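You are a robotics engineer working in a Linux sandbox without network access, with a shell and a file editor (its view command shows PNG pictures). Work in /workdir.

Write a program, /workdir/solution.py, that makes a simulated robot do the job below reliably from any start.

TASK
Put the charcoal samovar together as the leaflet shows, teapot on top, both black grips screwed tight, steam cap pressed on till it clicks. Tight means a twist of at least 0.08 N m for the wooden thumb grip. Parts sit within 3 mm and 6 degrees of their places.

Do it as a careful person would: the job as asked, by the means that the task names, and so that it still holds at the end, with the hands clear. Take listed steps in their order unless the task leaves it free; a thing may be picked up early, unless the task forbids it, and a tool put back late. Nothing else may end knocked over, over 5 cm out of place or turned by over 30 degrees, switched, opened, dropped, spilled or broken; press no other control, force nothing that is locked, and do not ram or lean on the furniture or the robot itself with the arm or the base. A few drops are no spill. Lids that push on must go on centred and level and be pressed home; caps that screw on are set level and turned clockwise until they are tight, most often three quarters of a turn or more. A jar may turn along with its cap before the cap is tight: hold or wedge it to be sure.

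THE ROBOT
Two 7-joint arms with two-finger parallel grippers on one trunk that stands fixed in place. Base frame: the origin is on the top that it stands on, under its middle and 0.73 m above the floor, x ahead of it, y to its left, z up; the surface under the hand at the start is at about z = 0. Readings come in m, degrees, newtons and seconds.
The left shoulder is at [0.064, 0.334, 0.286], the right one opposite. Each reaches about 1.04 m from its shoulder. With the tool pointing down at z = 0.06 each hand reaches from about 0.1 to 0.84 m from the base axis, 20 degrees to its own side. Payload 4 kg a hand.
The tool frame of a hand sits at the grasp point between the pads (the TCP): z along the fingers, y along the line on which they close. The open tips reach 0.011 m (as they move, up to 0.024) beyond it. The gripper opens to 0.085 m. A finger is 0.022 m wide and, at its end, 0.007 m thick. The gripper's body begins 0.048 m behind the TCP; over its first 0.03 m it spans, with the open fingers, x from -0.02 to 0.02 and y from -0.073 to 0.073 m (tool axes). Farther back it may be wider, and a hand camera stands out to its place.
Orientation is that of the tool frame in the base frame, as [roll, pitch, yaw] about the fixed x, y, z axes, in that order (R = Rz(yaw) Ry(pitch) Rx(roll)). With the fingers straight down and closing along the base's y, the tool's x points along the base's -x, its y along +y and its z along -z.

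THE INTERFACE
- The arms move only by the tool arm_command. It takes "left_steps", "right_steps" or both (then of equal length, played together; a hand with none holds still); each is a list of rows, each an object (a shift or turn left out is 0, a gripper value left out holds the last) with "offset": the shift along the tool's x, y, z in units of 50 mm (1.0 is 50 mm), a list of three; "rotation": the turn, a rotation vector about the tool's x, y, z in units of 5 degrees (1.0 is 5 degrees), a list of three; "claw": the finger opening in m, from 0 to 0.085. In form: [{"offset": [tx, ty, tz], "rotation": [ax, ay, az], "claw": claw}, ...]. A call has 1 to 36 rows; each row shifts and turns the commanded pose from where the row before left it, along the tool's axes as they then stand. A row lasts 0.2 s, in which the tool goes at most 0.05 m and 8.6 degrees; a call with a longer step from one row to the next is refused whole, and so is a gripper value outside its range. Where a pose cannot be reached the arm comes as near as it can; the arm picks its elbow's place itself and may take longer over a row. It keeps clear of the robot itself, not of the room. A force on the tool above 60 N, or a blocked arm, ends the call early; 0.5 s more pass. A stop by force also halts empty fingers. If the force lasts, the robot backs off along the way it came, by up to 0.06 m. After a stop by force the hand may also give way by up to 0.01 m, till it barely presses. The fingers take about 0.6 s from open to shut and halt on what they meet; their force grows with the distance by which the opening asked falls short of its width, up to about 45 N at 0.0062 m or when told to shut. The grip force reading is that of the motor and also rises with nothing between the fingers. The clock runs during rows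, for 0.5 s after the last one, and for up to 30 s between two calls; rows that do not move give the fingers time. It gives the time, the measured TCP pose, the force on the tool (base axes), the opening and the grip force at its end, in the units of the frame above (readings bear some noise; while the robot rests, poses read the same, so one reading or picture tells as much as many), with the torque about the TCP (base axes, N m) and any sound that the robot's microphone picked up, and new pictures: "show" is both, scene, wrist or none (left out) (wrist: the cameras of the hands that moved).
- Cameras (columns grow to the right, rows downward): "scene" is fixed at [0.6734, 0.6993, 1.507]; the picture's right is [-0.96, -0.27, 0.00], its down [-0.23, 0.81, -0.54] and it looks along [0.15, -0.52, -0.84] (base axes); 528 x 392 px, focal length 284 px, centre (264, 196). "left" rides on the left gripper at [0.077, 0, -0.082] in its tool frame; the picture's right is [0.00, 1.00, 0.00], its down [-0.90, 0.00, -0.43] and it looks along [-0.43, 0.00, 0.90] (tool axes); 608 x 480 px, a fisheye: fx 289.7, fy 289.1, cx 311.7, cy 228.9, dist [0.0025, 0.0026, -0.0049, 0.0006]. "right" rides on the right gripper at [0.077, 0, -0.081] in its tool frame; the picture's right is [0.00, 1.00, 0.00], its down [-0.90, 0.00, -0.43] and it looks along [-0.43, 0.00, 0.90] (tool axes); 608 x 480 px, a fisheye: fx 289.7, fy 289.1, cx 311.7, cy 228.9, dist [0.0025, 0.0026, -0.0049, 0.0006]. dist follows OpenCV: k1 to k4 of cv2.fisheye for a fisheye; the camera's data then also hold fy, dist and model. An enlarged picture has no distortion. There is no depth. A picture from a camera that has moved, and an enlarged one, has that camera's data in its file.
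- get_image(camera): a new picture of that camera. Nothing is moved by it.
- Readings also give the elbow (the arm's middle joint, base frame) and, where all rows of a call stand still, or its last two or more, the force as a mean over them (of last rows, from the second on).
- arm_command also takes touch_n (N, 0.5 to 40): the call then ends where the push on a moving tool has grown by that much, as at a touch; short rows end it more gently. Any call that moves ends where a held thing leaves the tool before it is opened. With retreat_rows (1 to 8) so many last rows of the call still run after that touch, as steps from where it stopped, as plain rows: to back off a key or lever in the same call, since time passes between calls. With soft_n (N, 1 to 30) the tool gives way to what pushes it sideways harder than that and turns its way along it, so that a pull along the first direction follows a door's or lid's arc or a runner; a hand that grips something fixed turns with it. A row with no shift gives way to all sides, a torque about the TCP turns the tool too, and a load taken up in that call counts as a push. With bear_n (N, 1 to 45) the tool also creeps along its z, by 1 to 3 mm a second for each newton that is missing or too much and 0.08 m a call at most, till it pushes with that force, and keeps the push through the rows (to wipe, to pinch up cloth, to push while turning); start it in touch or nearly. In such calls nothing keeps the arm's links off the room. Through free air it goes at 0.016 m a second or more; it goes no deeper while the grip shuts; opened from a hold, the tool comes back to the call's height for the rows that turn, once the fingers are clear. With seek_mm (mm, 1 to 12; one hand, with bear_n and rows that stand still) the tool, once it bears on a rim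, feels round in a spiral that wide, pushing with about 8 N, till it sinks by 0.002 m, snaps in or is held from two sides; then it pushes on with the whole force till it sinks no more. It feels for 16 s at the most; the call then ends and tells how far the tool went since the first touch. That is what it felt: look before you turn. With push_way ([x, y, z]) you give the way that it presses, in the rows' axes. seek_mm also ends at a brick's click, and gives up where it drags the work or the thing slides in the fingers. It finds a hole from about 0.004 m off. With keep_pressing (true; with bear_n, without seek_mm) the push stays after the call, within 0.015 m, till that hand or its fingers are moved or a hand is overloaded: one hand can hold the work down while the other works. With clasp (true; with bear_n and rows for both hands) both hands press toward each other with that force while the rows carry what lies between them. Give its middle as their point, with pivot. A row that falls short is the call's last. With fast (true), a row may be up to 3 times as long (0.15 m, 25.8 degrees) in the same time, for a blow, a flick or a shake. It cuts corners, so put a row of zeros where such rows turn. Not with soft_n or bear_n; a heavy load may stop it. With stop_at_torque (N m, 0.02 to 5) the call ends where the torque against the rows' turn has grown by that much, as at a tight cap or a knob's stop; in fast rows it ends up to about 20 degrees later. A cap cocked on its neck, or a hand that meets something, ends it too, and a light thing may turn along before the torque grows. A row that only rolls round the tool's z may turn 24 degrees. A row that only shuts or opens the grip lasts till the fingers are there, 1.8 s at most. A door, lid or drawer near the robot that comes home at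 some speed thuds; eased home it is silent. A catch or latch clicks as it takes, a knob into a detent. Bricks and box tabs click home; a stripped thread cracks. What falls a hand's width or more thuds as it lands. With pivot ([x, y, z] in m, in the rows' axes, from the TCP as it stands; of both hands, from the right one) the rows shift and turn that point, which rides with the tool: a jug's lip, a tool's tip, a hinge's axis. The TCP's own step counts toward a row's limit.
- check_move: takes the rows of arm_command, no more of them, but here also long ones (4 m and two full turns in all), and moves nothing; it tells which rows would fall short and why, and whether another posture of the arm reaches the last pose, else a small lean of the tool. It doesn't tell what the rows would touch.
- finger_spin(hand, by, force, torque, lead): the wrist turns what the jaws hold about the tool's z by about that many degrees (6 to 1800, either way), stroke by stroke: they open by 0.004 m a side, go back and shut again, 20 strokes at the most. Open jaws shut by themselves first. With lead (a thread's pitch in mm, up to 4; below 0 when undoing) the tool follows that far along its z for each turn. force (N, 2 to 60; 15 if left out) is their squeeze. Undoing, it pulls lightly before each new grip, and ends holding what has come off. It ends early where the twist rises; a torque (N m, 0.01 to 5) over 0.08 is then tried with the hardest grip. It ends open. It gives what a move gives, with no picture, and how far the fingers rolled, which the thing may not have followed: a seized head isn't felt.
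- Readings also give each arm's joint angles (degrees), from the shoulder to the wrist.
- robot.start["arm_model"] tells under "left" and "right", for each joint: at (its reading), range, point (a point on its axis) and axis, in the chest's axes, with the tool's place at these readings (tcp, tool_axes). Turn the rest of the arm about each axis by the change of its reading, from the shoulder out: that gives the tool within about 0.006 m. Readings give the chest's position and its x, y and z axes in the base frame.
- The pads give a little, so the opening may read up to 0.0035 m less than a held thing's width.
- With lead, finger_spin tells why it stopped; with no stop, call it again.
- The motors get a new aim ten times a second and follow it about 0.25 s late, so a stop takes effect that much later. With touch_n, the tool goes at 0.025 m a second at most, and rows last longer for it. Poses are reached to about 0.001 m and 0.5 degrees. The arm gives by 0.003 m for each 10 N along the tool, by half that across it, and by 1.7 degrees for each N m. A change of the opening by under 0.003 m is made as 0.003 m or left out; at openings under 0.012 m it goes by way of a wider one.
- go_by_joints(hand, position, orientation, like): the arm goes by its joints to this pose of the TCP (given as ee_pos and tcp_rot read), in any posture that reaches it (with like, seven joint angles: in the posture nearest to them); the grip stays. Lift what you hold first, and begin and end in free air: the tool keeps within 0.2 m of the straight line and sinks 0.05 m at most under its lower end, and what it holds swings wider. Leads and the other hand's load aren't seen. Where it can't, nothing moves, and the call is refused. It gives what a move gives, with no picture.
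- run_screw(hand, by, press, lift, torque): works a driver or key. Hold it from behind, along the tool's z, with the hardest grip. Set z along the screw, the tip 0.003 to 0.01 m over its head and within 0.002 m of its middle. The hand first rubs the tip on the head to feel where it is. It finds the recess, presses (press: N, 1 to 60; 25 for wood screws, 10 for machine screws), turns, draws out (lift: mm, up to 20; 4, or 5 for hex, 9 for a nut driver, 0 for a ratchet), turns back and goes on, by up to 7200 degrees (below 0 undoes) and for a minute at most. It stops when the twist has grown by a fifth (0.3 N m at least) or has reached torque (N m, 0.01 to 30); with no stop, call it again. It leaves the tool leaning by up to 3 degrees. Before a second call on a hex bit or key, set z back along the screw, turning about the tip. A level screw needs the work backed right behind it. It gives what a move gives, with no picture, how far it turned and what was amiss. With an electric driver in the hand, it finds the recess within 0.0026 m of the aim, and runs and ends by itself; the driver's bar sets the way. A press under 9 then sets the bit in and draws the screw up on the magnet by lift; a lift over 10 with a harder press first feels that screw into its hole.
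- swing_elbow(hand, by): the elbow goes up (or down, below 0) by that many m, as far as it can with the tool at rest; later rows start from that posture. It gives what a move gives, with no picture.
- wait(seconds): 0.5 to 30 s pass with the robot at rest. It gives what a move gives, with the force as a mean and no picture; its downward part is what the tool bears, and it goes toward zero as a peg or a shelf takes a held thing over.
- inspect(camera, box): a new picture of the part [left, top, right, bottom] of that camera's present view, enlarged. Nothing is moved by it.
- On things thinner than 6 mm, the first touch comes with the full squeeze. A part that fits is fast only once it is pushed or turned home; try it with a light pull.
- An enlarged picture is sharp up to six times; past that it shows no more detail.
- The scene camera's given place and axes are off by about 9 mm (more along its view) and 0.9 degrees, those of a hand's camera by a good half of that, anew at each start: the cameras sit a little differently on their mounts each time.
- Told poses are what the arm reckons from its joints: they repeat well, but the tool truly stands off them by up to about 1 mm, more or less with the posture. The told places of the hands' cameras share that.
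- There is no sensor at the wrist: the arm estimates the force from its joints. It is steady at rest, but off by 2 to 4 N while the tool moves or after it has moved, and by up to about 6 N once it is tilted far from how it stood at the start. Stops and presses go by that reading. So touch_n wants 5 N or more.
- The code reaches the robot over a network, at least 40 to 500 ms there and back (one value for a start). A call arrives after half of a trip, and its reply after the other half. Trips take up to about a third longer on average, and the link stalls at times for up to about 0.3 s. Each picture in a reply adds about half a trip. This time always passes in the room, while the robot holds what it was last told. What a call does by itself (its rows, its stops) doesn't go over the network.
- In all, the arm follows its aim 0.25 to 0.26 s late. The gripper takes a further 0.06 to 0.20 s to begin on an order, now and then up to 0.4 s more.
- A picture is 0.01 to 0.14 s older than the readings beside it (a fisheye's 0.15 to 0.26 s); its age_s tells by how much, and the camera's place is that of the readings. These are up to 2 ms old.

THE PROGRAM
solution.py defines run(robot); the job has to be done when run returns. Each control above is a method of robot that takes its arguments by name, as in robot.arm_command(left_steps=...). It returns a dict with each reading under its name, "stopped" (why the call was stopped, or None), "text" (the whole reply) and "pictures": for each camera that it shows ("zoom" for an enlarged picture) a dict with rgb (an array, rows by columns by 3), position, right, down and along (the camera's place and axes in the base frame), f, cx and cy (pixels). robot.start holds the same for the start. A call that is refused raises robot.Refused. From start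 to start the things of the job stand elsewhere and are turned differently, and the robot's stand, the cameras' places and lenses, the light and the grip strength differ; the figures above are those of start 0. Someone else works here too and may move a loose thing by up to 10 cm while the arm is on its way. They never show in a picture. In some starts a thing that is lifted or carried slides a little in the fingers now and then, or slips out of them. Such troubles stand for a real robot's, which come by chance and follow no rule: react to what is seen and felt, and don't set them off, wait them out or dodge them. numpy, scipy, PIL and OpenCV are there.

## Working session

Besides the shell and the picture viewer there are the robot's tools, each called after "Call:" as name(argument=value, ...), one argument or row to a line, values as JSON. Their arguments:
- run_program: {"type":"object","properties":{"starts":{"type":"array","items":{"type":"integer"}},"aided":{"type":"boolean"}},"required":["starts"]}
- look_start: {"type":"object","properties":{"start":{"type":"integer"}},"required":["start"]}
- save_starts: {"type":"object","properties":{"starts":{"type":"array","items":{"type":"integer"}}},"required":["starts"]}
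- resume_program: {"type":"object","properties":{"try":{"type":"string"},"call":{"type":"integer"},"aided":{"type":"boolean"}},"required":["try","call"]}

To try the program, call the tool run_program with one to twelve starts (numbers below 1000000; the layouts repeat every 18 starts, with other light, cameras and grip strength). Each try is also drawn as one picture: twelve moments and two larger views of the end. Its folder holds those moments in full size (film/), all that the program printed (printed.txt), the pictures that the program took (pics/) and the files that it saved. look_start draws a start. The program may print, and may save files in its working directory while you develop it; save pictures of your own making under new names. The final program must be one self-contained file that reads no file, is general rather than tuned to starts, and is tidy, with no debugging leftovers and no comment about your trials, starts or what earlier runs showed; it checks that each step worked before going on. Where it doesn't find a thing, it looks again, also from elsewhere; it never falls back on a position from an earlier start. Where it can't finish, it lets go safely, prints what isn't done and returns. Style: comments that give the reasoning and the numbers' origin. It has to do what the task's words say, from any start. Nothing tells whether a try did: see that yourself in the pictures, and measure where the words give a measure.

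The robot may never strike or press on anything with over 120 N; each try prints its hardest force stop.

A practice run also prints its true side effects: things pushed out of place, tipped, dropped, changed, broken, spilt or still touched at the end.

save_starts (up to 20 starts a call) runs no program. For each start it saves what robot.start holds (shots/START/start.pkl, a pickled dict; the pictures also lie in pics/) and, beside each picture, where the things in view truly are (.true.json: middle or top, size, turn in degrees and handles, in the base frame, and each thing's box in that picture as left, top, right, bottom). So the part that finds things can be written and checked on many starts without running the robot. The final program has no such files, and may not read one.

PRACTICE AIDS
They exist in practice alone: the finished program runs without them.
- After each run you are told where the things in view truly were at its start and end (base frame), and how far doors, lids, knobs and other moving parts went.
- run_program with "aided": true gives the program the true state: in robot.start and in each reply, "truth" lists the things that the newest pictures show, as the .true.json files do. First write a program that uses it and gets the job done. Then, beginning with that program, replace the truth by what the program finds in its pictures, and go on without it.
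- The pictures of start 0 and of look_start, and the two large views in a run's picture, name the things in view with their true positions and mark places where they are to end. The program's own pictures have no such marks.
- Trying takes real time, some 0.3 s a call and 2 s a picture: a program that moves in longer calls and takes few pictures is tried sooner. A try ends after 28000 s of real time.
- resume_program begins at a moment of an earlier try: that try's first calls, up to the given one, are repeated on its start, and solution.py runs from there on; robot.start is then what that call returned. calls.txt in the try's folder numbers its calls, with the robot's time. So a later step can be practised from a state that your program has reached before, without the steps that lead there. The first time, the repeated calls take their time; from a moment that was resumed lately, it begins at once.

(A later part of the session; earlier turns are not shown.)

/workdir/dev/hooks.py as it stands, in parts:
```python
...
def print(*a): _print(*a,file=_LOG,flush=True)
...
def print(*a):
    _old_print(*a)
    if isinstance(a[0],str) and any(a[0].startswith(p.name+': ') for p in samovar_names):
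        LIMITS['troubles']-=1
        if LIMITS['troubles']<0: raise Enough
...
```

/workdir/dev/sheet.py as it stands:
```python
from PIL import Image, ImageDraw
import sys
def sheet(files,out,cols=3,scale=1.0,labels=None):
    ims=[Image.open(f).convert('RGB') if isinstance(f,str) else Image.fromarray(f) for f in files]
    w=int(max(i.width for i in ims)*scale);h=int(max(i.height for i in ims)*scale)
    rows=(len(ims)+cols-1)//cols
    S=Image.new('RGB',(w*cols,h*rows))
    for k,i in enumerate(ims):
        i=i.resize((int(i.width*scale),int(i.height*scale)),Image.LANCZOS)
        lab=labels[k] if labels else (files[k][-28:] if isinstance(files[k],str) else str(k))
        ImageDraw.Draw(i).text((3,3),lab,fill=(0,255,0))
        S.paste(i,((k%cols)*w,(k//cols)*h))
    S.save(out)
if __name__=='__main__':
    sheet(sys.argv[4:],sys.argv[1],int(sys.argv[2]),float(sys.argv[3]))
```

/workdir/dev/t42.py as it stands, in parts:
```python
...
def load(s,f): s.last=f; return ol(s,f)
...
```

View /workdir/runs/065_start958/film.png

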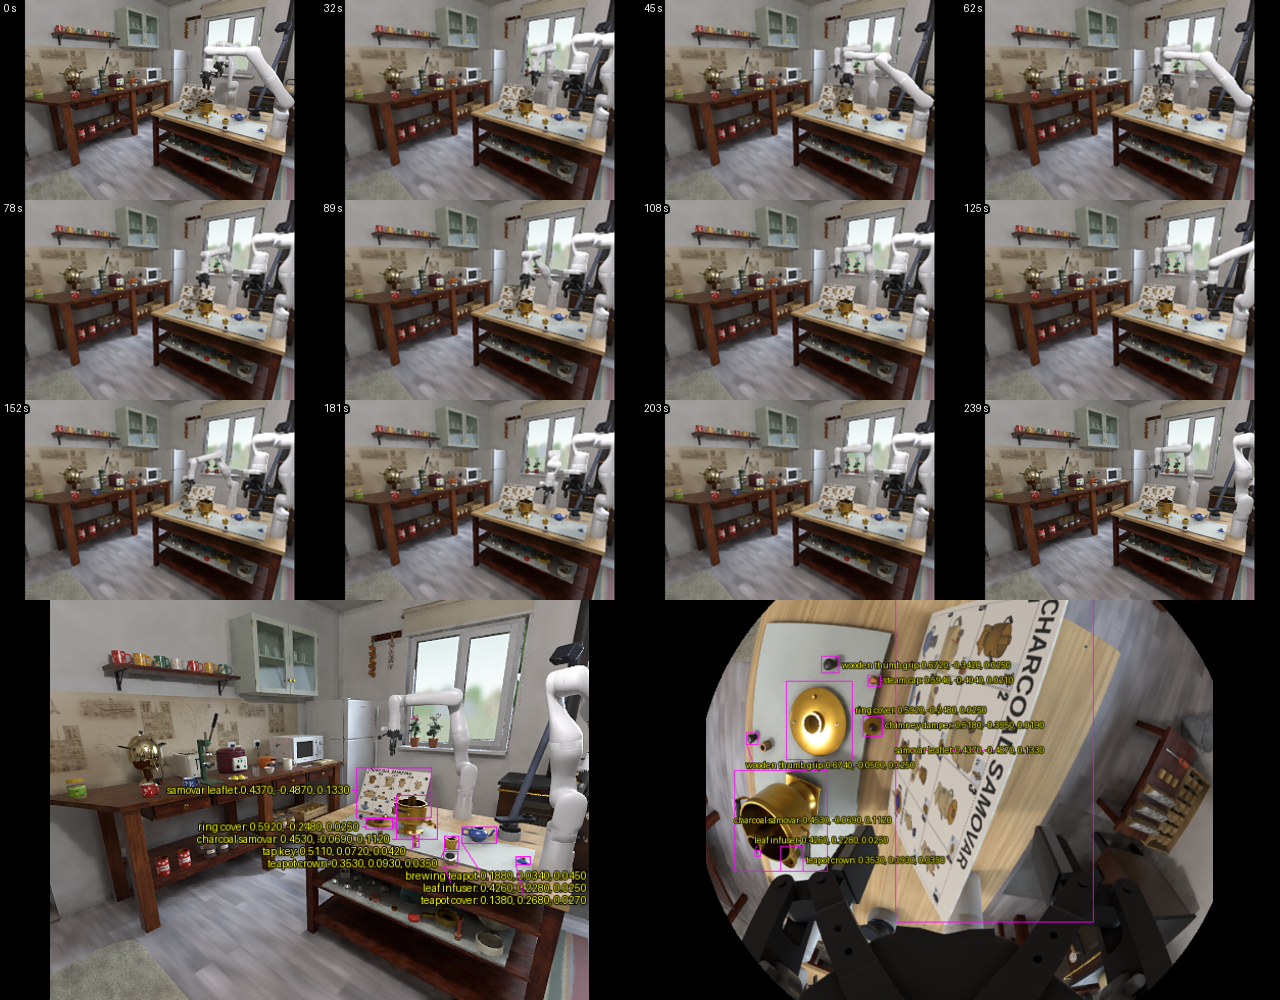

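```bash
cd /workdir && ls runs/065_start958 runs/065_start958/pics | head -120; cat dev/src/60_scene.py
```

```text
runs/065_start958:
calls.txt
film
film.png
pics
printed.txt
solution.py

runs/065_start958/pics:
000_left.json
000_left.png
000_right.json
000_right.png
000_scene.json
000_scene.png
007_left.json
007_left.png
008_right.json
008_right.png
012_zoom.json
012_zoom.png
019_zoom.json
019_zoom.png
023_zoom.json
023_zoom.png
026_zoom.json
026_zoom.png
030_zoom.json
030_zoom.png
031_left.json
031_left.png
038_zoom.json
038_zoom.png
043_zoom.json
043_zoom.png
046_zoom.json
046_zoom.png
050_zoom.json
050_zoom.png
051_right.json
051_right.png
056_right.json
056_right.png
060_right.json
060_right.png
066_left.json
066_left.png
067_zoom.json
067_zoom.png
069_zoom.json
069_zoom.png
070_zoom.json
070_zoom.png
072_left.json
072_left.png
078_right.json
078_right.png
079_zoom.json
079_zoom.png
080_zoom.json
080_zoom.png
082_zoom.json
082_zoom.png
083_zoom.json
083_zoom.png
085_zoom.json
085_zoom.png
086_zoom.json
086_zoom.png
090_right.json
090_right.png
092_zoom.json
092_zoom.png
093_zoom.json
093_zoom.png
094_zoom.json
094_zoom.png
098_right.json
098_right.png
101_right.json
101_right.png
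103_zoom.json
103_zoom.png
106_right.json
106_right.png
112_left.json
112_left.png
117_left.json
117_left.png


# ---------------------------------------------------------------- the table, and ways across it

class Scene:
    """What is known to stand where, and how an arm gets about among it."""

    def __init__(self, robot):
        self.robot, self.random = robot, np.random.default_rng(0)
        self.arms = [Arm(robot, "left"), Arm(robot, "right")]
        self.body, self.parts = samovar_set()
        self.key, self.cover, *self.grips, self.cap = self.parts[:5]
        self.pot, self.infuser, self.lid = self.parts[7:]
        self.board, self.peg, self.leaflet = furnishings()
        self.refused = []  # (arm, pose) that the arm turned out not to reach
        # The robot's own feet: one under each shoulder, and its mast at the origin.
        self.posts = [Thing("post", Shape([rod((0, 0, 0), (0, 0, 340), 52)]), shift(place * (1, 1, 0)))
                      for place in (np.zeros(3), *(arm.shoulder for arm in self.arms))]

    def things(self, *but):
        """All that stands somewhere known, apart from the board."""
        carried = [arm.load for arm in self.arms]
        carried += [part for part in self.parts if part.mounted and part.host in carried]
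        return [thing for thing in (self.body, *self.parts, self.peg, self.leaflet, *self.posts)
                if thing.pose is not None and thing not in (*but, *carried)]

    def riders(self, thing):
        return [part for part in self.parts if part.mounted and part.host is thing]

    def move(self, thing, pose):
        """Notes a new pose of a thing, and takes what is mounted on it along."""
        for part in self.riders(thing):
            self.move(part, pose @ inverse(thing.pose) @ part.pose)
        thing.pose = pose

    def with_fittings(self, thing):
        """A thing as one with the pieces mounted on it whose places do not hang on how any part has turned."""
        carried, whole = [thing], {"edged": list(thing.shape.edged), "tubes": list(thing.shape.tubes)}
        members = {thing}
        for part in self.parts:  # hosts come before what they carry
            if part.mounted and not part.doubted and part.host in carried:
                carried.append(part)
                for kind, pieces in whole.items():
                    for profile, pose in getattr(part.shape, kind):
                        pose = inverse(thing.pose) @ part.pose @ pose
                        if (part.round and part.host is thing) or apart(pose[:3, 3], 0) < 5 * MM:
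                            pieces.append((profile, pose))
                            members.add(part)
        whole = Thing(thing.name, Shape(*whole.values(), blunt=thing.shape.blunt / DEG), thing.pose)
        whole.members = members
        return whole

    def gap(self, points, things):
        """The least distance of each group of points (last two axes) from the things, up to FAR."""
        flat = points.reshape(-1, 3)
        gap, low, high = np.full(len(flat), FAR), flat.min(0), flat.max(0)
        for thing in things:
            if np.linalg.norm(thing.middle - np.clip(thing.middle, low, high)) < thing.shape.radius + FAR:
                gap = np.minimum(gap, thing.shape.distance(carry(inverse(thing.pose), flat)))
        return gap.reshape(points.shape[:-1]).min(-1)

    def ground(self, points, margin=2 * MM):
        """The height of the table or the board under points; the board counts as margin wider."""
        if self.leaflet.pose is None:  # until the tallest thing has been found, it may stand anywhere
            return np.full(points.shape[:-1], self.leaflet.shape.high[2])
        return BOARD_TOP * (np.abs(carry(inverse(self.board.pose), points)[..., :2]) < BOARD_HALF + margin).all(-1)

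    def height(self, points):
        """The least height of each group of points over the ground."""
        return (points[..., 2] - self.ground(points)).min(-1)

    def route(self, arm, goal):
        """Clear curves to goal, as the pulls on their control points, the shortest first."""
        random = np.random.default_rng(0)
        across = (goal[:3, 3] - arm.pose[:3, 3]) * (1, 1, 0) / 3
        choices = []
        for size in np.linspace(0, 1, 160):
            # Most curves rise first and come down last; some also bow sideways, round what is too tall to cross.
            bow = size * random.normal(0, 0.14, 3) * (1, 1, 0)
            pulls = [bow + size * (random.normal(0, 0.04, 3) + random.uniform(0, 0.45) * Z)
                     + random.uniform(0, min(1, 4 * size)) * sign * across for sign in (-1, 1)]
            path = arm.curve(goal, 40, *pulls)
            run = np.cumsum([0, *np.linalg.norm(np.diff(path[:, :3, 3], axis=0), axis=1)])
            strain = arm.strain(path[2:])
            if np.isfinite(strain).all():
                choices.append((run[-1] + 0.05 * strain.mean(), pulls, path, run))
        for _, pulls, path, run in sorted(choices, key=lambda choice: choice[0]):
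            points = arm.bulk(path)
            gap = np.minimum(self.gap(points, self.things()), self.height(points))
            # A way keeps 25 mm off everything, except where its ends are nearer than that.
            needed = np.minimum(np.minimum(gap[0] + 0.25 * run, gap[-1] + 0.25 * (run[-1] - run)) - 2 * MM, 25 * MM)
            if (gap >= needed).all():
                yield pulls

    def travel(self, arm, goal, onward=()):
        """Takes the hand to goal by a clear way, if it can go on from there through the poses onward."""
        for pulls in itertools.islice(self.route(arm, goal), 4):
            if arm.can_follow(np.array([*arm.curve(goal, 21, *pulls)[1:], *onward])):
                self.go_along(arm, arm.curve(goal, 1501, *pulls), [goal, *onward][-1])
                return True
        return False

    def go_along(self, arm, path, purpose):
        """Follows a path. If the arm is blocked, it backs off, and the pose that it was bound for is given up."""
        # As the hand turns, the elbow may swing out by 90 degrees. Where the forearm could then touch something,
        # the arm halts every five rows to lift the elbow.
        points = arm.forearm_points(path[::30], (-90, -70, -50, 50, 70, 90))
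        risky = np.minimum(self.gap(points, self.things()), self.height(points)) < 20 * MM
        effort, halts = rows_needed(path), []
        for k in 30 * np.flatnonzero(risky[1:]):
            if not halts or effort[k + 30] - effort[halts[-1]] > 5:
                halts.append(k)
        for begin, end in itertools.pairwise(sorted({0, *halts, len(path) - 1})):
            if begin in halts:
                arm.lift_elbow()
            try:
                arm.follow(path[begin:end + 1])
            except Trouble:
                if "left the tool" not in arm.reply["stopped"]:
                    self.refused.append((arm, purpose))
                    done = np.abs(path - arm.pose).sum((1, 2)).argmin()
                    arm.follow(path[done::-1][:500], PACE / 2)
                raise
        if risky[-1]:
            arm.lift_elbow()

    def step_back(self):
        """Takes both hands from their start, level and over everything, to near home, and sets the joints in order."""
        for arm in self.arms:
            arm.follow(arm.curve(frame(arm.pose[:3, :3], arm.home[:3, 3] * (1, 0.8, 1)), 500))
            arm.unwind()

    def go_home(self, arm):
        if not self.travel(arm, arm.home):
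            raise Trouble(f"the {arm.side} arm finds no way home")

    def reach(self, arm, goal, onward=()):
        """Travels with the other arm out of the way. If no way leads there, it tries again from home, unwound."""
        for other in self.arms:
            if other is not arm and np.linalg.norm(other.pose[:3, 3] - other.home[:3, 3]) > 0.03:
                self.go_home(other)
        if self.travel(arm, goal, onward):
            return True
        self.go_home(arm)
        if not arm.load:
            arm.unwind()
        return self.travel(arm, goal, onward)

    def vantage(self, point, distance, radius=0.02, arms=None, unlike=()):
        """Takes a camera to where it sees a ball round point from about that distance; returns its arm.

        It looks as nearly straight down as is easy, and at least 25 degrees otherwise than the views in unlike.
        """
        random, count, choices = self.random, 1500, []
        for arm in arms or self.arms:
            slant = random.uniform(0, 50 * DEG, count)
            back = np.sin(slant)[:, None] * level(random.uniform(0, 2 * np.pi, count)) + np.outer(np.cos(slant), Z)
            eyes = point + back * distance * random.uniform(0.9, 1.3, (count, 1))
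            lean = random.normal(0, 12 * DEG, (count, 3)) * (1, 1, 0) + 0.5 * np.cross(-Z, -back)
            tools = tool_pose(eyes, heading(point - arm.shoulder) + random.uniform(-2.4, 2.4, count), lean)
            tools = tools @ shift(-MOUNT[:3, 3])
            # The picture is free from about 20 degrees outward of the fingers' line to 30 inward, where they show.
            x, y, z = np.einsum("nij,ni->jn", tools[:, :3, :3], -back)
            spare = np.minimum(25 * DEG - np.abs(np.arctan2(x, z) + 5 * DEG), 40 * DEG - np.abs(np.arctan2(y, z)))
            good = (spare > min(radius / distance, 18 * DEG)) & (self.height(carry(tools, [0.03 * Z])) > 0.015)
            for view in unlike:
                good &= angle_between(back, view.camera[:3, 3] - point) > 25 * DEG
            tools, eyes = tools[good], eyes[good]
            # Best is an easy posture with an upright hand, a steep and near view, and a short way to get there.
            cost = (arm.strain(tools) + (slant[good] / (35 * DEG)) ** 2 + (lean_of(tools) / (50 * DEG)) ** 2
                    + 4 * np.linalg.norm(eyes - point, axis=1) + 1.5 * apart(tools[:, :3, 3], arm.pose[:3, 3])
                    + 0.2 * np.linalg.norm(rotation_vector(inverse(arm.pose) @ tools), axis=1))
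            choices += [(c, arm, tool, eye) for c, tool, eye in zip(cost, tools, eyes) if np.isfinite(c)]
        clear = ((cost, arm, tool, eye) for cost, arm, tool, eye in sorted(choices, key=lambda choice: choice[0])
                 if self.gap(arm.bulk(tool), self.things()) > 20 * MM)
        # Whatever stands near the line of sight, other than the thing looked at, adds to the cost.
        others, ranked = [thing for thing in self.things() if np.linalg.norm(thing.middle - point) > 0.01], []
        for cost, arm, tool, eye in itertools.islice(clear, 100):
            sight = self.gap(np.linspace(point + 0.04 * unit(eye - point), eye, 25), others)
            ranked.append((cost + 60 * max(min(radius, FAR) - sight, 0), arm, tool))
        for _, arm, tool in sorted(ranked, key=lambda choice: choice[0])[:6]:
            if self.reach(arm, tool):
                return arm
        raise Trouble("no place to look from is within reach")
```

```bash
cd /workdir && cat dev/src/50_arm.py
```

```text
# ---------------------------------------------------------------- one arm

UPPER_ARM, FOREARM, WRIST = 0.4209, 0.3144, 0.3096  # from the joints' places in robot.start["arm_model"]
PACE = 0.04  # m to a row in free air: four fifths of what is allowed


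def lean_of(tools):
    return angle_between(tools[..., :3, 2], -Z)


def way_out(tools):
    """The way by which a hand comes and goes: straight up, or if one pad is clearly higher, up along the pads."""
    slope = tools[..., 2:3, 1]
    return unit(Z - slope * (np.abs(slope) > 0.1) * tools[..., :3, 1])


def withdrawn(tools, distance):
    return shift(np.expand_dims(distance, -1) * way_out(tools)) @ tools


def lean_and_yaw(poses):
    """Splits tool poses into the swing from straight down (a rotation vector) and the heading of x before it."""
    x, z = poses[..., :3, 0], poses[..., :3, 2]
    return (unit(np.cross(-Z, z)) * angle_between(-Z, z)[..., None],
            heading(x + x[..., 2:] / (1.0001 - z[..., 2:]) * (z - Z)))


def tool_pose(position, yaw, lean=np.zeros(3)):
    return shift(position) @ turn(lean) @ standing((0, 0, 0), yaw + np.pi) @ DOWN


def rows_needed(path, pace=PACE):
    """How many rows it takes to each pose of a path, with at most pace (m) and 7.5 degrees to a row."""
    steps = inverse(path[:-1]) @ path[1:]
    return np.cumsum([0, *np.maximum(np.linalg.norm(steps[:, :3, 3], axis=1) / pace,
                                     np.linalg.norm(rotation_vector(steps), axis=1) / (7.5 * DEG))])


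class Arm:
    def __init__(self, robot, side):
        self.robot, self.side = robot, side
        start = robot.start
        chest = frame(np.transpose(start["chest axes"]), start["chest position"])
        self.shoulder = carry(chest, start["arm_model"][side]["point"][1])
        self.lens = start["pictures"][side]
        self.fix = np.eye(4)  # the camera's true place in its told axes
        self.load = self.held = None  # the part in the fingers, and its pose in the tool's axes
        self.clicked = False
        # Home lies beside the work and above the leaflet, with every joint far from its end.
        outward = np.sign(self.shoulder[1]) * 25 * DEG
        self.home = tool_pose(self.shoulder + 0.42 * level(outward) + 0.085 * Z, outward)
        self.note(start)

    def note(self, reply):
        """Takes in a reply. Returns whether it ended at the touch or the twist that was asked for."""
        self.reply, self.opening = reply, reply[self.side + "_opening"]
        axes = Rotation.from_euler("xyz", reply[self.side + "_tcp_rot"], degrees=True).as_matrix()
        self.pose = frame(axes, reply[self.side + "_ee_pos"])
        self.clicked |= any(sound in str(reply.get("heard")) for sound in ("snap", "click"))
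        if reply["stopped"] and "asked" not in reply["stopped"]:
            raise Trouble(f"the {self.side} arm was stopped ({reply['stopped']})")
        return bool(reply["stopped"])

    def forearm(self, poses):
        """With the elbow up: the wrist's place as seen from the shoulder, and the direction from the elbow to it."""
        wrist = poses[..., :3, 3] - WRIST * poses[..., :3, 2] - self.shoulder
        span = np.linalg.norm(wrist, axis=-1, keepdims=True)
        pitch = np.arcsin(wrist[..., 2:] / span) - np.arccos(
            np.clip((span ** 2 + FOREARM ** 2 - UPPER_ARM ** 2) / (2 * span * FOREARM), -1, 1))
        return wrist, np.cos(pitch) * level(heading(wrist)) + np.sin(pitch) * Z

    def posture(self, poses):
        """The span from shoulder to wrist, the wrist's bearing and bend, and the tool's roll."""
        wrist, along = self.forearm(poses)
        return (np.linalg.norm(wrist, axis=-1), heading(wrist), angle_between(along, poses[..., :3, 2]),
                wrap(lean_and_yaw(poses)[1] - heading(wrist)))

    def forearm_points(self, poses, swings=(-25, 0, 25)):
        """Points on the forearm (48 mm in radius), with the elbow swung aside from its top by each of swings."""
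        wrist, along = self.forearm(poses)
        side = unit(np.cross(Z, wrist))
        grid = [(-back, *0.048 * level(t * DEG)[:2]) for back in np.arange(-0.03, FOREARM + 0.05, 0.04)
                for t in range(0, 360, 45)]
        points = grid @ np.stack([along, side, np.cross(side, along)], -2)
        return (self.shoulder + wrist)[..., None, :] + np.concatenate(
            [carry(turn(unit(wrist) * angle * DEG), points) for angle in swings], -2)

    def bulk(self, poses):
        """Points on the hand, its load and the forearm, for each of the tool's poses."""
        points = hand_points(self.opening, 14)
        if self.load:
            points = np.concatenate([points, carry(self.held, self.load.shape.cloud)])
        return np.concatenate([carry(poses, points), self.forearm_points(poses)], -2)

    def strain(self, poses):
        """How near tool poses come to the joints' ends: 0 at ease, about 1 at a limit, infinite beyond it."""
        span, _, bend, roll = self.posture(poses)
        # The elbow's range gives spans of 0.25 to 0.735 m; the wrist bends by 117 and rolls by 175 degrees.
        room = np.array([(span - 0.26) / 0.05, (0.725 - span) / 0.04, (115 * DEG - bend) / (12 * DEG),
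                         (165 * DEG - np.abs(roll)) / (80 * DEG)])
        return np.where((room > 0).all(0), (np.maximum(1 - room, 0) ** 2).sum(0), np.inf)

    def rows(self, poses):
        steps = inverse(np.array([self.pose, *poses[:-1]])) @ poses
        return [{"offset": list(offset / 0.05), "rotation": list(vector / (5 * DEG))}
                for offset, vector in zip(steps[:, :3, 3], rotation_vector(steps))]

    def command(self, rows, **options):
        return self.note(self.robot.arm_command(**{self.side + "_steps": rows}, **options))

    def can_follow(self, poses):
        return "fall short" not in self.robot.check_move(**{self.side + "_steps": self.rows(poses)})["text"]

    def curve(self, goal, count, first=np.zeros(3), second=np.zeros(3)):
        """Poses from here to goal along a cubic curve, whose two control points are pulled off the straight line."""
        u = np.linspace(0, 1, count)[:, None]
        ends = np.array([self.pose, goal])
        (here, there), (leans, yaws), (_, bearings, _, rolls) = ends[:, :3, 3], lean_and_yaw(ends), self.posture(ends)
        position = here + u * (there - here) + 3 * u * (1 - u) * ((1 - u) * first + u * second)
        # Going by the wrist's roll, not by the shorter way round, keeps the last joint off its end.
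        sweep = wrap(yaws[1] - yaws[0])
        if abs(sweep) > 20 * DEG:
            sweep = rolls[1] - rolls[0] + wrap(bearings[1] - bearings[0])
        return tool_pose(position, yaws[0] + u[:, 0] * sweep, leans[0] + u * (leans[1] - leans[0]))

    def follow(self, path, pace=PACE, **options):
        """Runs along a dense path. Returns whether a touch ended it."""
        effort = rows_needed(path, pace)
        ends = np.linspace(0, effort[-1], int(effort[-1] / 31) + 2)
        for begin, end in zip(ends, ends[1:]):
            # Two slower rows ease each end of a call, and two that stand still let the arm settle.
            count = int(end - begin) + 3
            speed = np.minimum(np.minimum(np.arange(1, count + 1), np.arange(count, 0, -1)), 3)
            marks = np.searchsorted(effort, begin + (end - begin) * np.cumsum(speed) / speed.sum() - 1e-9)
            if self.command(self.rows(path[marks]) + [{}] * 2, **options):
                return True
        return False

    def slide(self, goal, pace=0.02, **options):
        """Goes straight to goal."""
        return self.follow(self.curve(goal, 1000), pace, **options)

    def short_of(self, tool):
        return (self.pose - tool)[:3, 3] @ way_out(tool)

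    def sink(self, tool, high, low, pace, force):
        """Goes to high over tool and on down to low, or to a touch. It is one call, as each adds 0.3 mm of error."""
        path = np.concatenate([self.curve(withdrawn(tool, high), 200), withdrawn(tool, np.linspace(high, low, 800))])
        # A push that grows slowly may pass unfelt, but the arm yields to it and stays short of its aim.
        return self.follow(path, pace, touch_n=force) or self.short_of(path[-1]) > 2.5 * MM

    def fingers(self, opening):
        self.command([{"claw": float(min(opening, OPEN))}])

    def lift_elbow(self):
        """Swings the elbow back to its top, if it has strayed from there."""
        wrist, along = self.forearm(self.pose)
        if np.linalg.norm(self.shoulder + wrist - FOREARM * along - self.reply[self.side + "_elbow"]) > 0.07:
            with contextlib.suppress(self.robot.Refused):  # it is as high as it can get
                self.note(self.robot.swing_elbow(hand=self.side, by=0.3))

    def unwind(self):
        """Goes home by the joints, into the posture with the elbow up and the wrist's roll in mid range."""
        angles = Rotation.from_matrix(self.home[:3, :3]).as_euler("xyz", degrees=True)
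        self.note(self.robot.go_by_joints(hand=self.side, position=list(self.home[:3, 3]), orientation=list(angles),
                                          like=[-25, 15, 0, 80, 0, 85, 0]))

    def view(self, picture):
        view = View(picture, self.fix)
        hide_hand(view, self.opening)
        # The camera's told place is steadier than the tool's reading.
        self.pose = view.told @ inverse(MOUNT)
        return view

    def glance(self):
        return self.view(self.robot.get_image(camera=self.side)["pictures"][self.side])

    def look(self, point, radius):
        """An enlarged picture of the ball of that radius round point."""
        x, y, z = carry(inverse(self.pose @ MOUNT @ self.fix), point)
        # The fisheye maps angles off its axis evenly to pixels; a box under 102 px would show no more detail.
        middle = [self.lens["cx"], self.lens["cy"]] + self.lens["f"] * np.arctan2(np.hypot(x, y), z) * unit([x, y])
        half = np.clip(1.08 * self.lens["f"] * np.arctan2(radius, np.linalg.norm([x, y, z])), 51, 220)
        middle = np.clip(middle, half, np.array(self.lens["rgb"].shape[1::-1]) - half)
        box = [int(v) for v in (*(middle - half), *(middle + half))]
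        picture = self.robot.inspect(camera=self.side, box=box)["pictures"]["zoom"]
        # A very wide box, once straightened, shows less in its middle than the whole picture does.
        return self.view(picture) if picture["f"] > self.lens["f"] else self.glance()
```

```bash
cd /workdir && for f in 000_left 066_left 072_left 106_right 112_left 117_left; do echo $f; python -c "
import json,sys
d=json.load(open('runs/065_start958/pics/$f.json')); print({k:d[k] for k in d if k in ('position','right','down','along')})"; done; python dev/sheet.py /tmp/s.png 2 1 runs/065_start958/pics/{072_left,106_right,112_left,117_left}.png; cat dev/src/90_job.py | tail -130; cat dev/t42.py
```

```text
000_left
{'position': [0.4648, 0.0518, 0.4241], 'right': [-0.0031, 1.0, 0.0014], 'down': [0.9013, 0.0023, 0.4332], 'along': [0.4332, 0.0026, -0.9013]}
066_left
{'position': [0.2636, 0.1261, 0.3208], 'right': [-0.295, -0.9555, 0.0021], 'down': [-0.837, 0.2594, 0.4818], 'along': [-0.4608, 0.1404, -0.8763]}
072_left
{'position': [0.2636, 0.1261, 0.3207], 'right': [-0.295, -0.9555, 0.0021], 'down': [-0.8369, 0.2594, 0.482], 'along': [-0.461, 0.1405, -0.8762]}
106_right
{'position': [0.346, -0.2378, 0.3365], 'right': [-0.7291, -0.6773, -0.0985], 'down': [-0.6562, 0.6507, 0.3823], 'along': [-0.1949, 0.3434, -0.9188]}
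112_left
{'position': [0.2447, 0.436, 0.3247], 'right': [-0.5809, -0.8139, -0.0081], 'down': [-0.7524, 0.5332, 0.3869], 'along': [-0.3105, 0.2308, -0.9221]}
117_left
{'position': [-0.0405, 0.1912, 0.3188], 'right': [-0.83, -0.4868, -0.2724], 'down': [-0.5574, 0.7448, 0.3669], 'along': [0.0242, 0.4563, -0.8895]}
        for force in range(10, 50, 5):  # push fits take up to 45 N
            if touched and not arm.clicked:
                arm.command([{}] * 5, bear_n=force)
        cap.fast, cap.doubted = arm.clicked, not arm.clicked
        arm.slide(raised(tool, 45 * MM))
        arm.fingers(OPEN)
        if not cap.fast:
            raise Trouble("it does not click")

    def measure_again(self, part):
        """Measures the body, and then the place and turn of a part on it."""
        wide = self.keep_track_of_body()
        radius = part.shape.radius + 15 * MM
        view = self.vantage(part.middle, 0.13 + radius, radius).look(part.middle, radius)
        if not self.check_standing(part, [wide, view], 5 * MM, 40):
            part.doubted = True
            raise Trouble(f"the {part.name} is not seen on its seat")

    def true_up(self, part, limit):
        """Measures the turn of a part on its seat, and turns it back by a light pinch if that is over limit."""
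        for _ in range(4):
            self.measure_again(part)
            error = heading((inverse(part.pose) @ nearest(part.seats(), part.pose))[:3, 0])
            if abs(error) < limit:
                return
            plan = self.plan_for(part, self.seat_target(part))
            tool = part.pose @ plan.grasp if plan else None
            if plan and self.reach(plan.arm, raised(tool, HOVER), [tool]):
                self.pinch(part, plan, plan.width - 3 * MM)
                plan.arm.slide(part.pose @ turn(Z * error) @ plan.grasp)
                self.let_go(plan.arm)
        print(f"The {part.name} may be turned by {error / DEG:.0f} degrees.")

    def centre(self, infuser):
        """The infuser may land 2 mm aside in the teapot. The fingers then close loosely round its 51 mm flange."""
        error, opening = (infuser.pose - infuser.due())[:3, 3], 52.5 * MM
        if apart(error, 0) < 1.7 * MM:
            return
        point = carry(infuser.due(), (34 * MM + tip_reach(opening)) * Z)  # the flange begins 35 mm over its foot
        arm, tool = self.stand_over(point, heading(error) + np.pi / 2)
        arm.fingers(opening + SPARE)
        infuser.doubted = True
        if not arm.sink(tool, 30 * MM, 0, 5 * MM, TOUCH + 3):
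            arm.fingers(opening)
        self.let_go(arm)
        self.measure_again(infuser.host)
        self.verify(infuser)

    def advance(self, part):
        """Does the next thing that the part needs."""
        if part.doubted:
            if part.host is self.cover:
                self.measure_again(self.cover)  # it may have turned, and the part with it
            self.verify(part)
        elif not part.mounted:
            self.bring(part)
        elif part is self.cap:
            self.press(part)
        else:
            self.screw(part)

    def build_up_to(self, last):
        """Takes one step with the first part that is not done. Returns True once all up to last are, and stay so."""
        for part in self.parts[:self.parts.index(last) + 1]:
            if not part.done:
                self.advance(part)
                return False
        if last is self.cap:
            # Screwing may have turned the cover. At 55 mm from its axis, each degree puts the grips 1 mm off.
            self.true_up(self.cover, 1.2 * DEG)
            self.cover.doubted = True
            self.verify(self.cover)
        if last is self.infuser:
            self.centre(last)
        if last is self.lid:
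            self.true_up(self.pot, 3 * DEG)  # the hand may have brushed it
        if last in (self.cap, self.lid):
            self.true_up(self.key, 3 * DEG)  # it rolls in its socket, or jumps out, when the body is jolted
        return True

    def persist(self, name, step):
        """Repeats a step until it returns True. After a trouble the hands are freed and the body is looked at."""
        troubles, troubled = 0, False
        for _ in range(30):
            try:
                if troubled:
                    for arm in self.arms:
                        self.free_hand(arm)
                    if self.leaflet.pose is not None:
                        self.keep_track_of_body()
                troubled = False
                if step():
                    return
            except (Trouble, self.robot.Refused) as trouble:
                print(f"{name}: {trouble}")
                troubles, troubled = troubles + 1, True
                if troubles == 14:
                    break
                if troubles % 4 == 0:  # what could not be reached then may be reached from another side now
                    self.refused.clear()
        raise Stuck(f"{name}: given up")

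    def survey(self):
        if self.leaflet.pose is None:
            self.get_bearings()
        self.find([*self.parts, self.peg])
        return True

    def assemble(self):
        self.step_back()
        self.persist("first look", self.survey)
        for part in self.parts:
            self.refused.clear()
            self.persist(part.name, functools.partial(self.build_up_to, part))


def run(robot):
    job = Job(robot)
    try:
        job.assemble()
    except (Stuck, Trouble, robot.Refused) as trouble:
        print(trouble)
    for arm in job.arms:
        try:
            job.free_hand(arm)
            job.go_home(arm)
        except (Trouble, robot.Refused) as trouble:
            print(trouble)
    missing = [part.name for part in job.parts if not part.done]
    print("Not done: " + ", ".join(missing) if missing else "The samovar is put together.")
exec(open('/workdir/dev/fake.py').read())
F=Fake(); J=Job(F); log=[]
old=Finder.identify
def ident(self,arm,point):
    before={t for t in self.things()}; r=old(self,arm,point)
    for t in set(self.things())-before:
        m=last['rec'][t]; print(F.last[-12:],t.name,np.round(t.middle,3),'tilt %.0f sh %.2f merit %.0f'%(angle_between(t.pose[:3,2],Z)/DEG,m.share,m.merit),flush=True)
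        cv2.imwrite('/tmp/f_%s.png'%t.name.replace(' ','_'),draw(last['view'],t.shape,t.pose)[...,::-1])
    if not r and apart(point,np.array([.78,-.34,0]))<.06: print('  miss',F.last[-12:],point,[(t.name,round(m.share,2),round(m.merit)) for t,m in last['rec'].items() if m.share>.3])
    return r
last={}
oldr=Finder.recognise
def rec(self,thing,view,point):
    if last.get('view') is not view: last.update(view=view,rec={})
    m=last['rec'][thing]=oldr(self,thing,view,point); return m
Finder.identify,Finder.recognise=ident,rec
ol=Fake.load
def load(s,f): s.last=f; return ol(s,f)
Fake.load=load
J.step_back()
try: J.survey()
except Exception as e: print('ended',repr(e))
pickle.dump(dict(fix=[a.fix for a in J.arms],things={t.name:t.pose for t in (J.body,*J.parts,J.board,J.peg,J.leaflet)}),open('/tmp/s919.pkl','wb'))
print(pp(J.board.pose),pp(J.leaflet.pose))
for g in J.grips:
    if g.pose is not None: print(g.name,pp(g.pose),J.plan(g) is not None)
```

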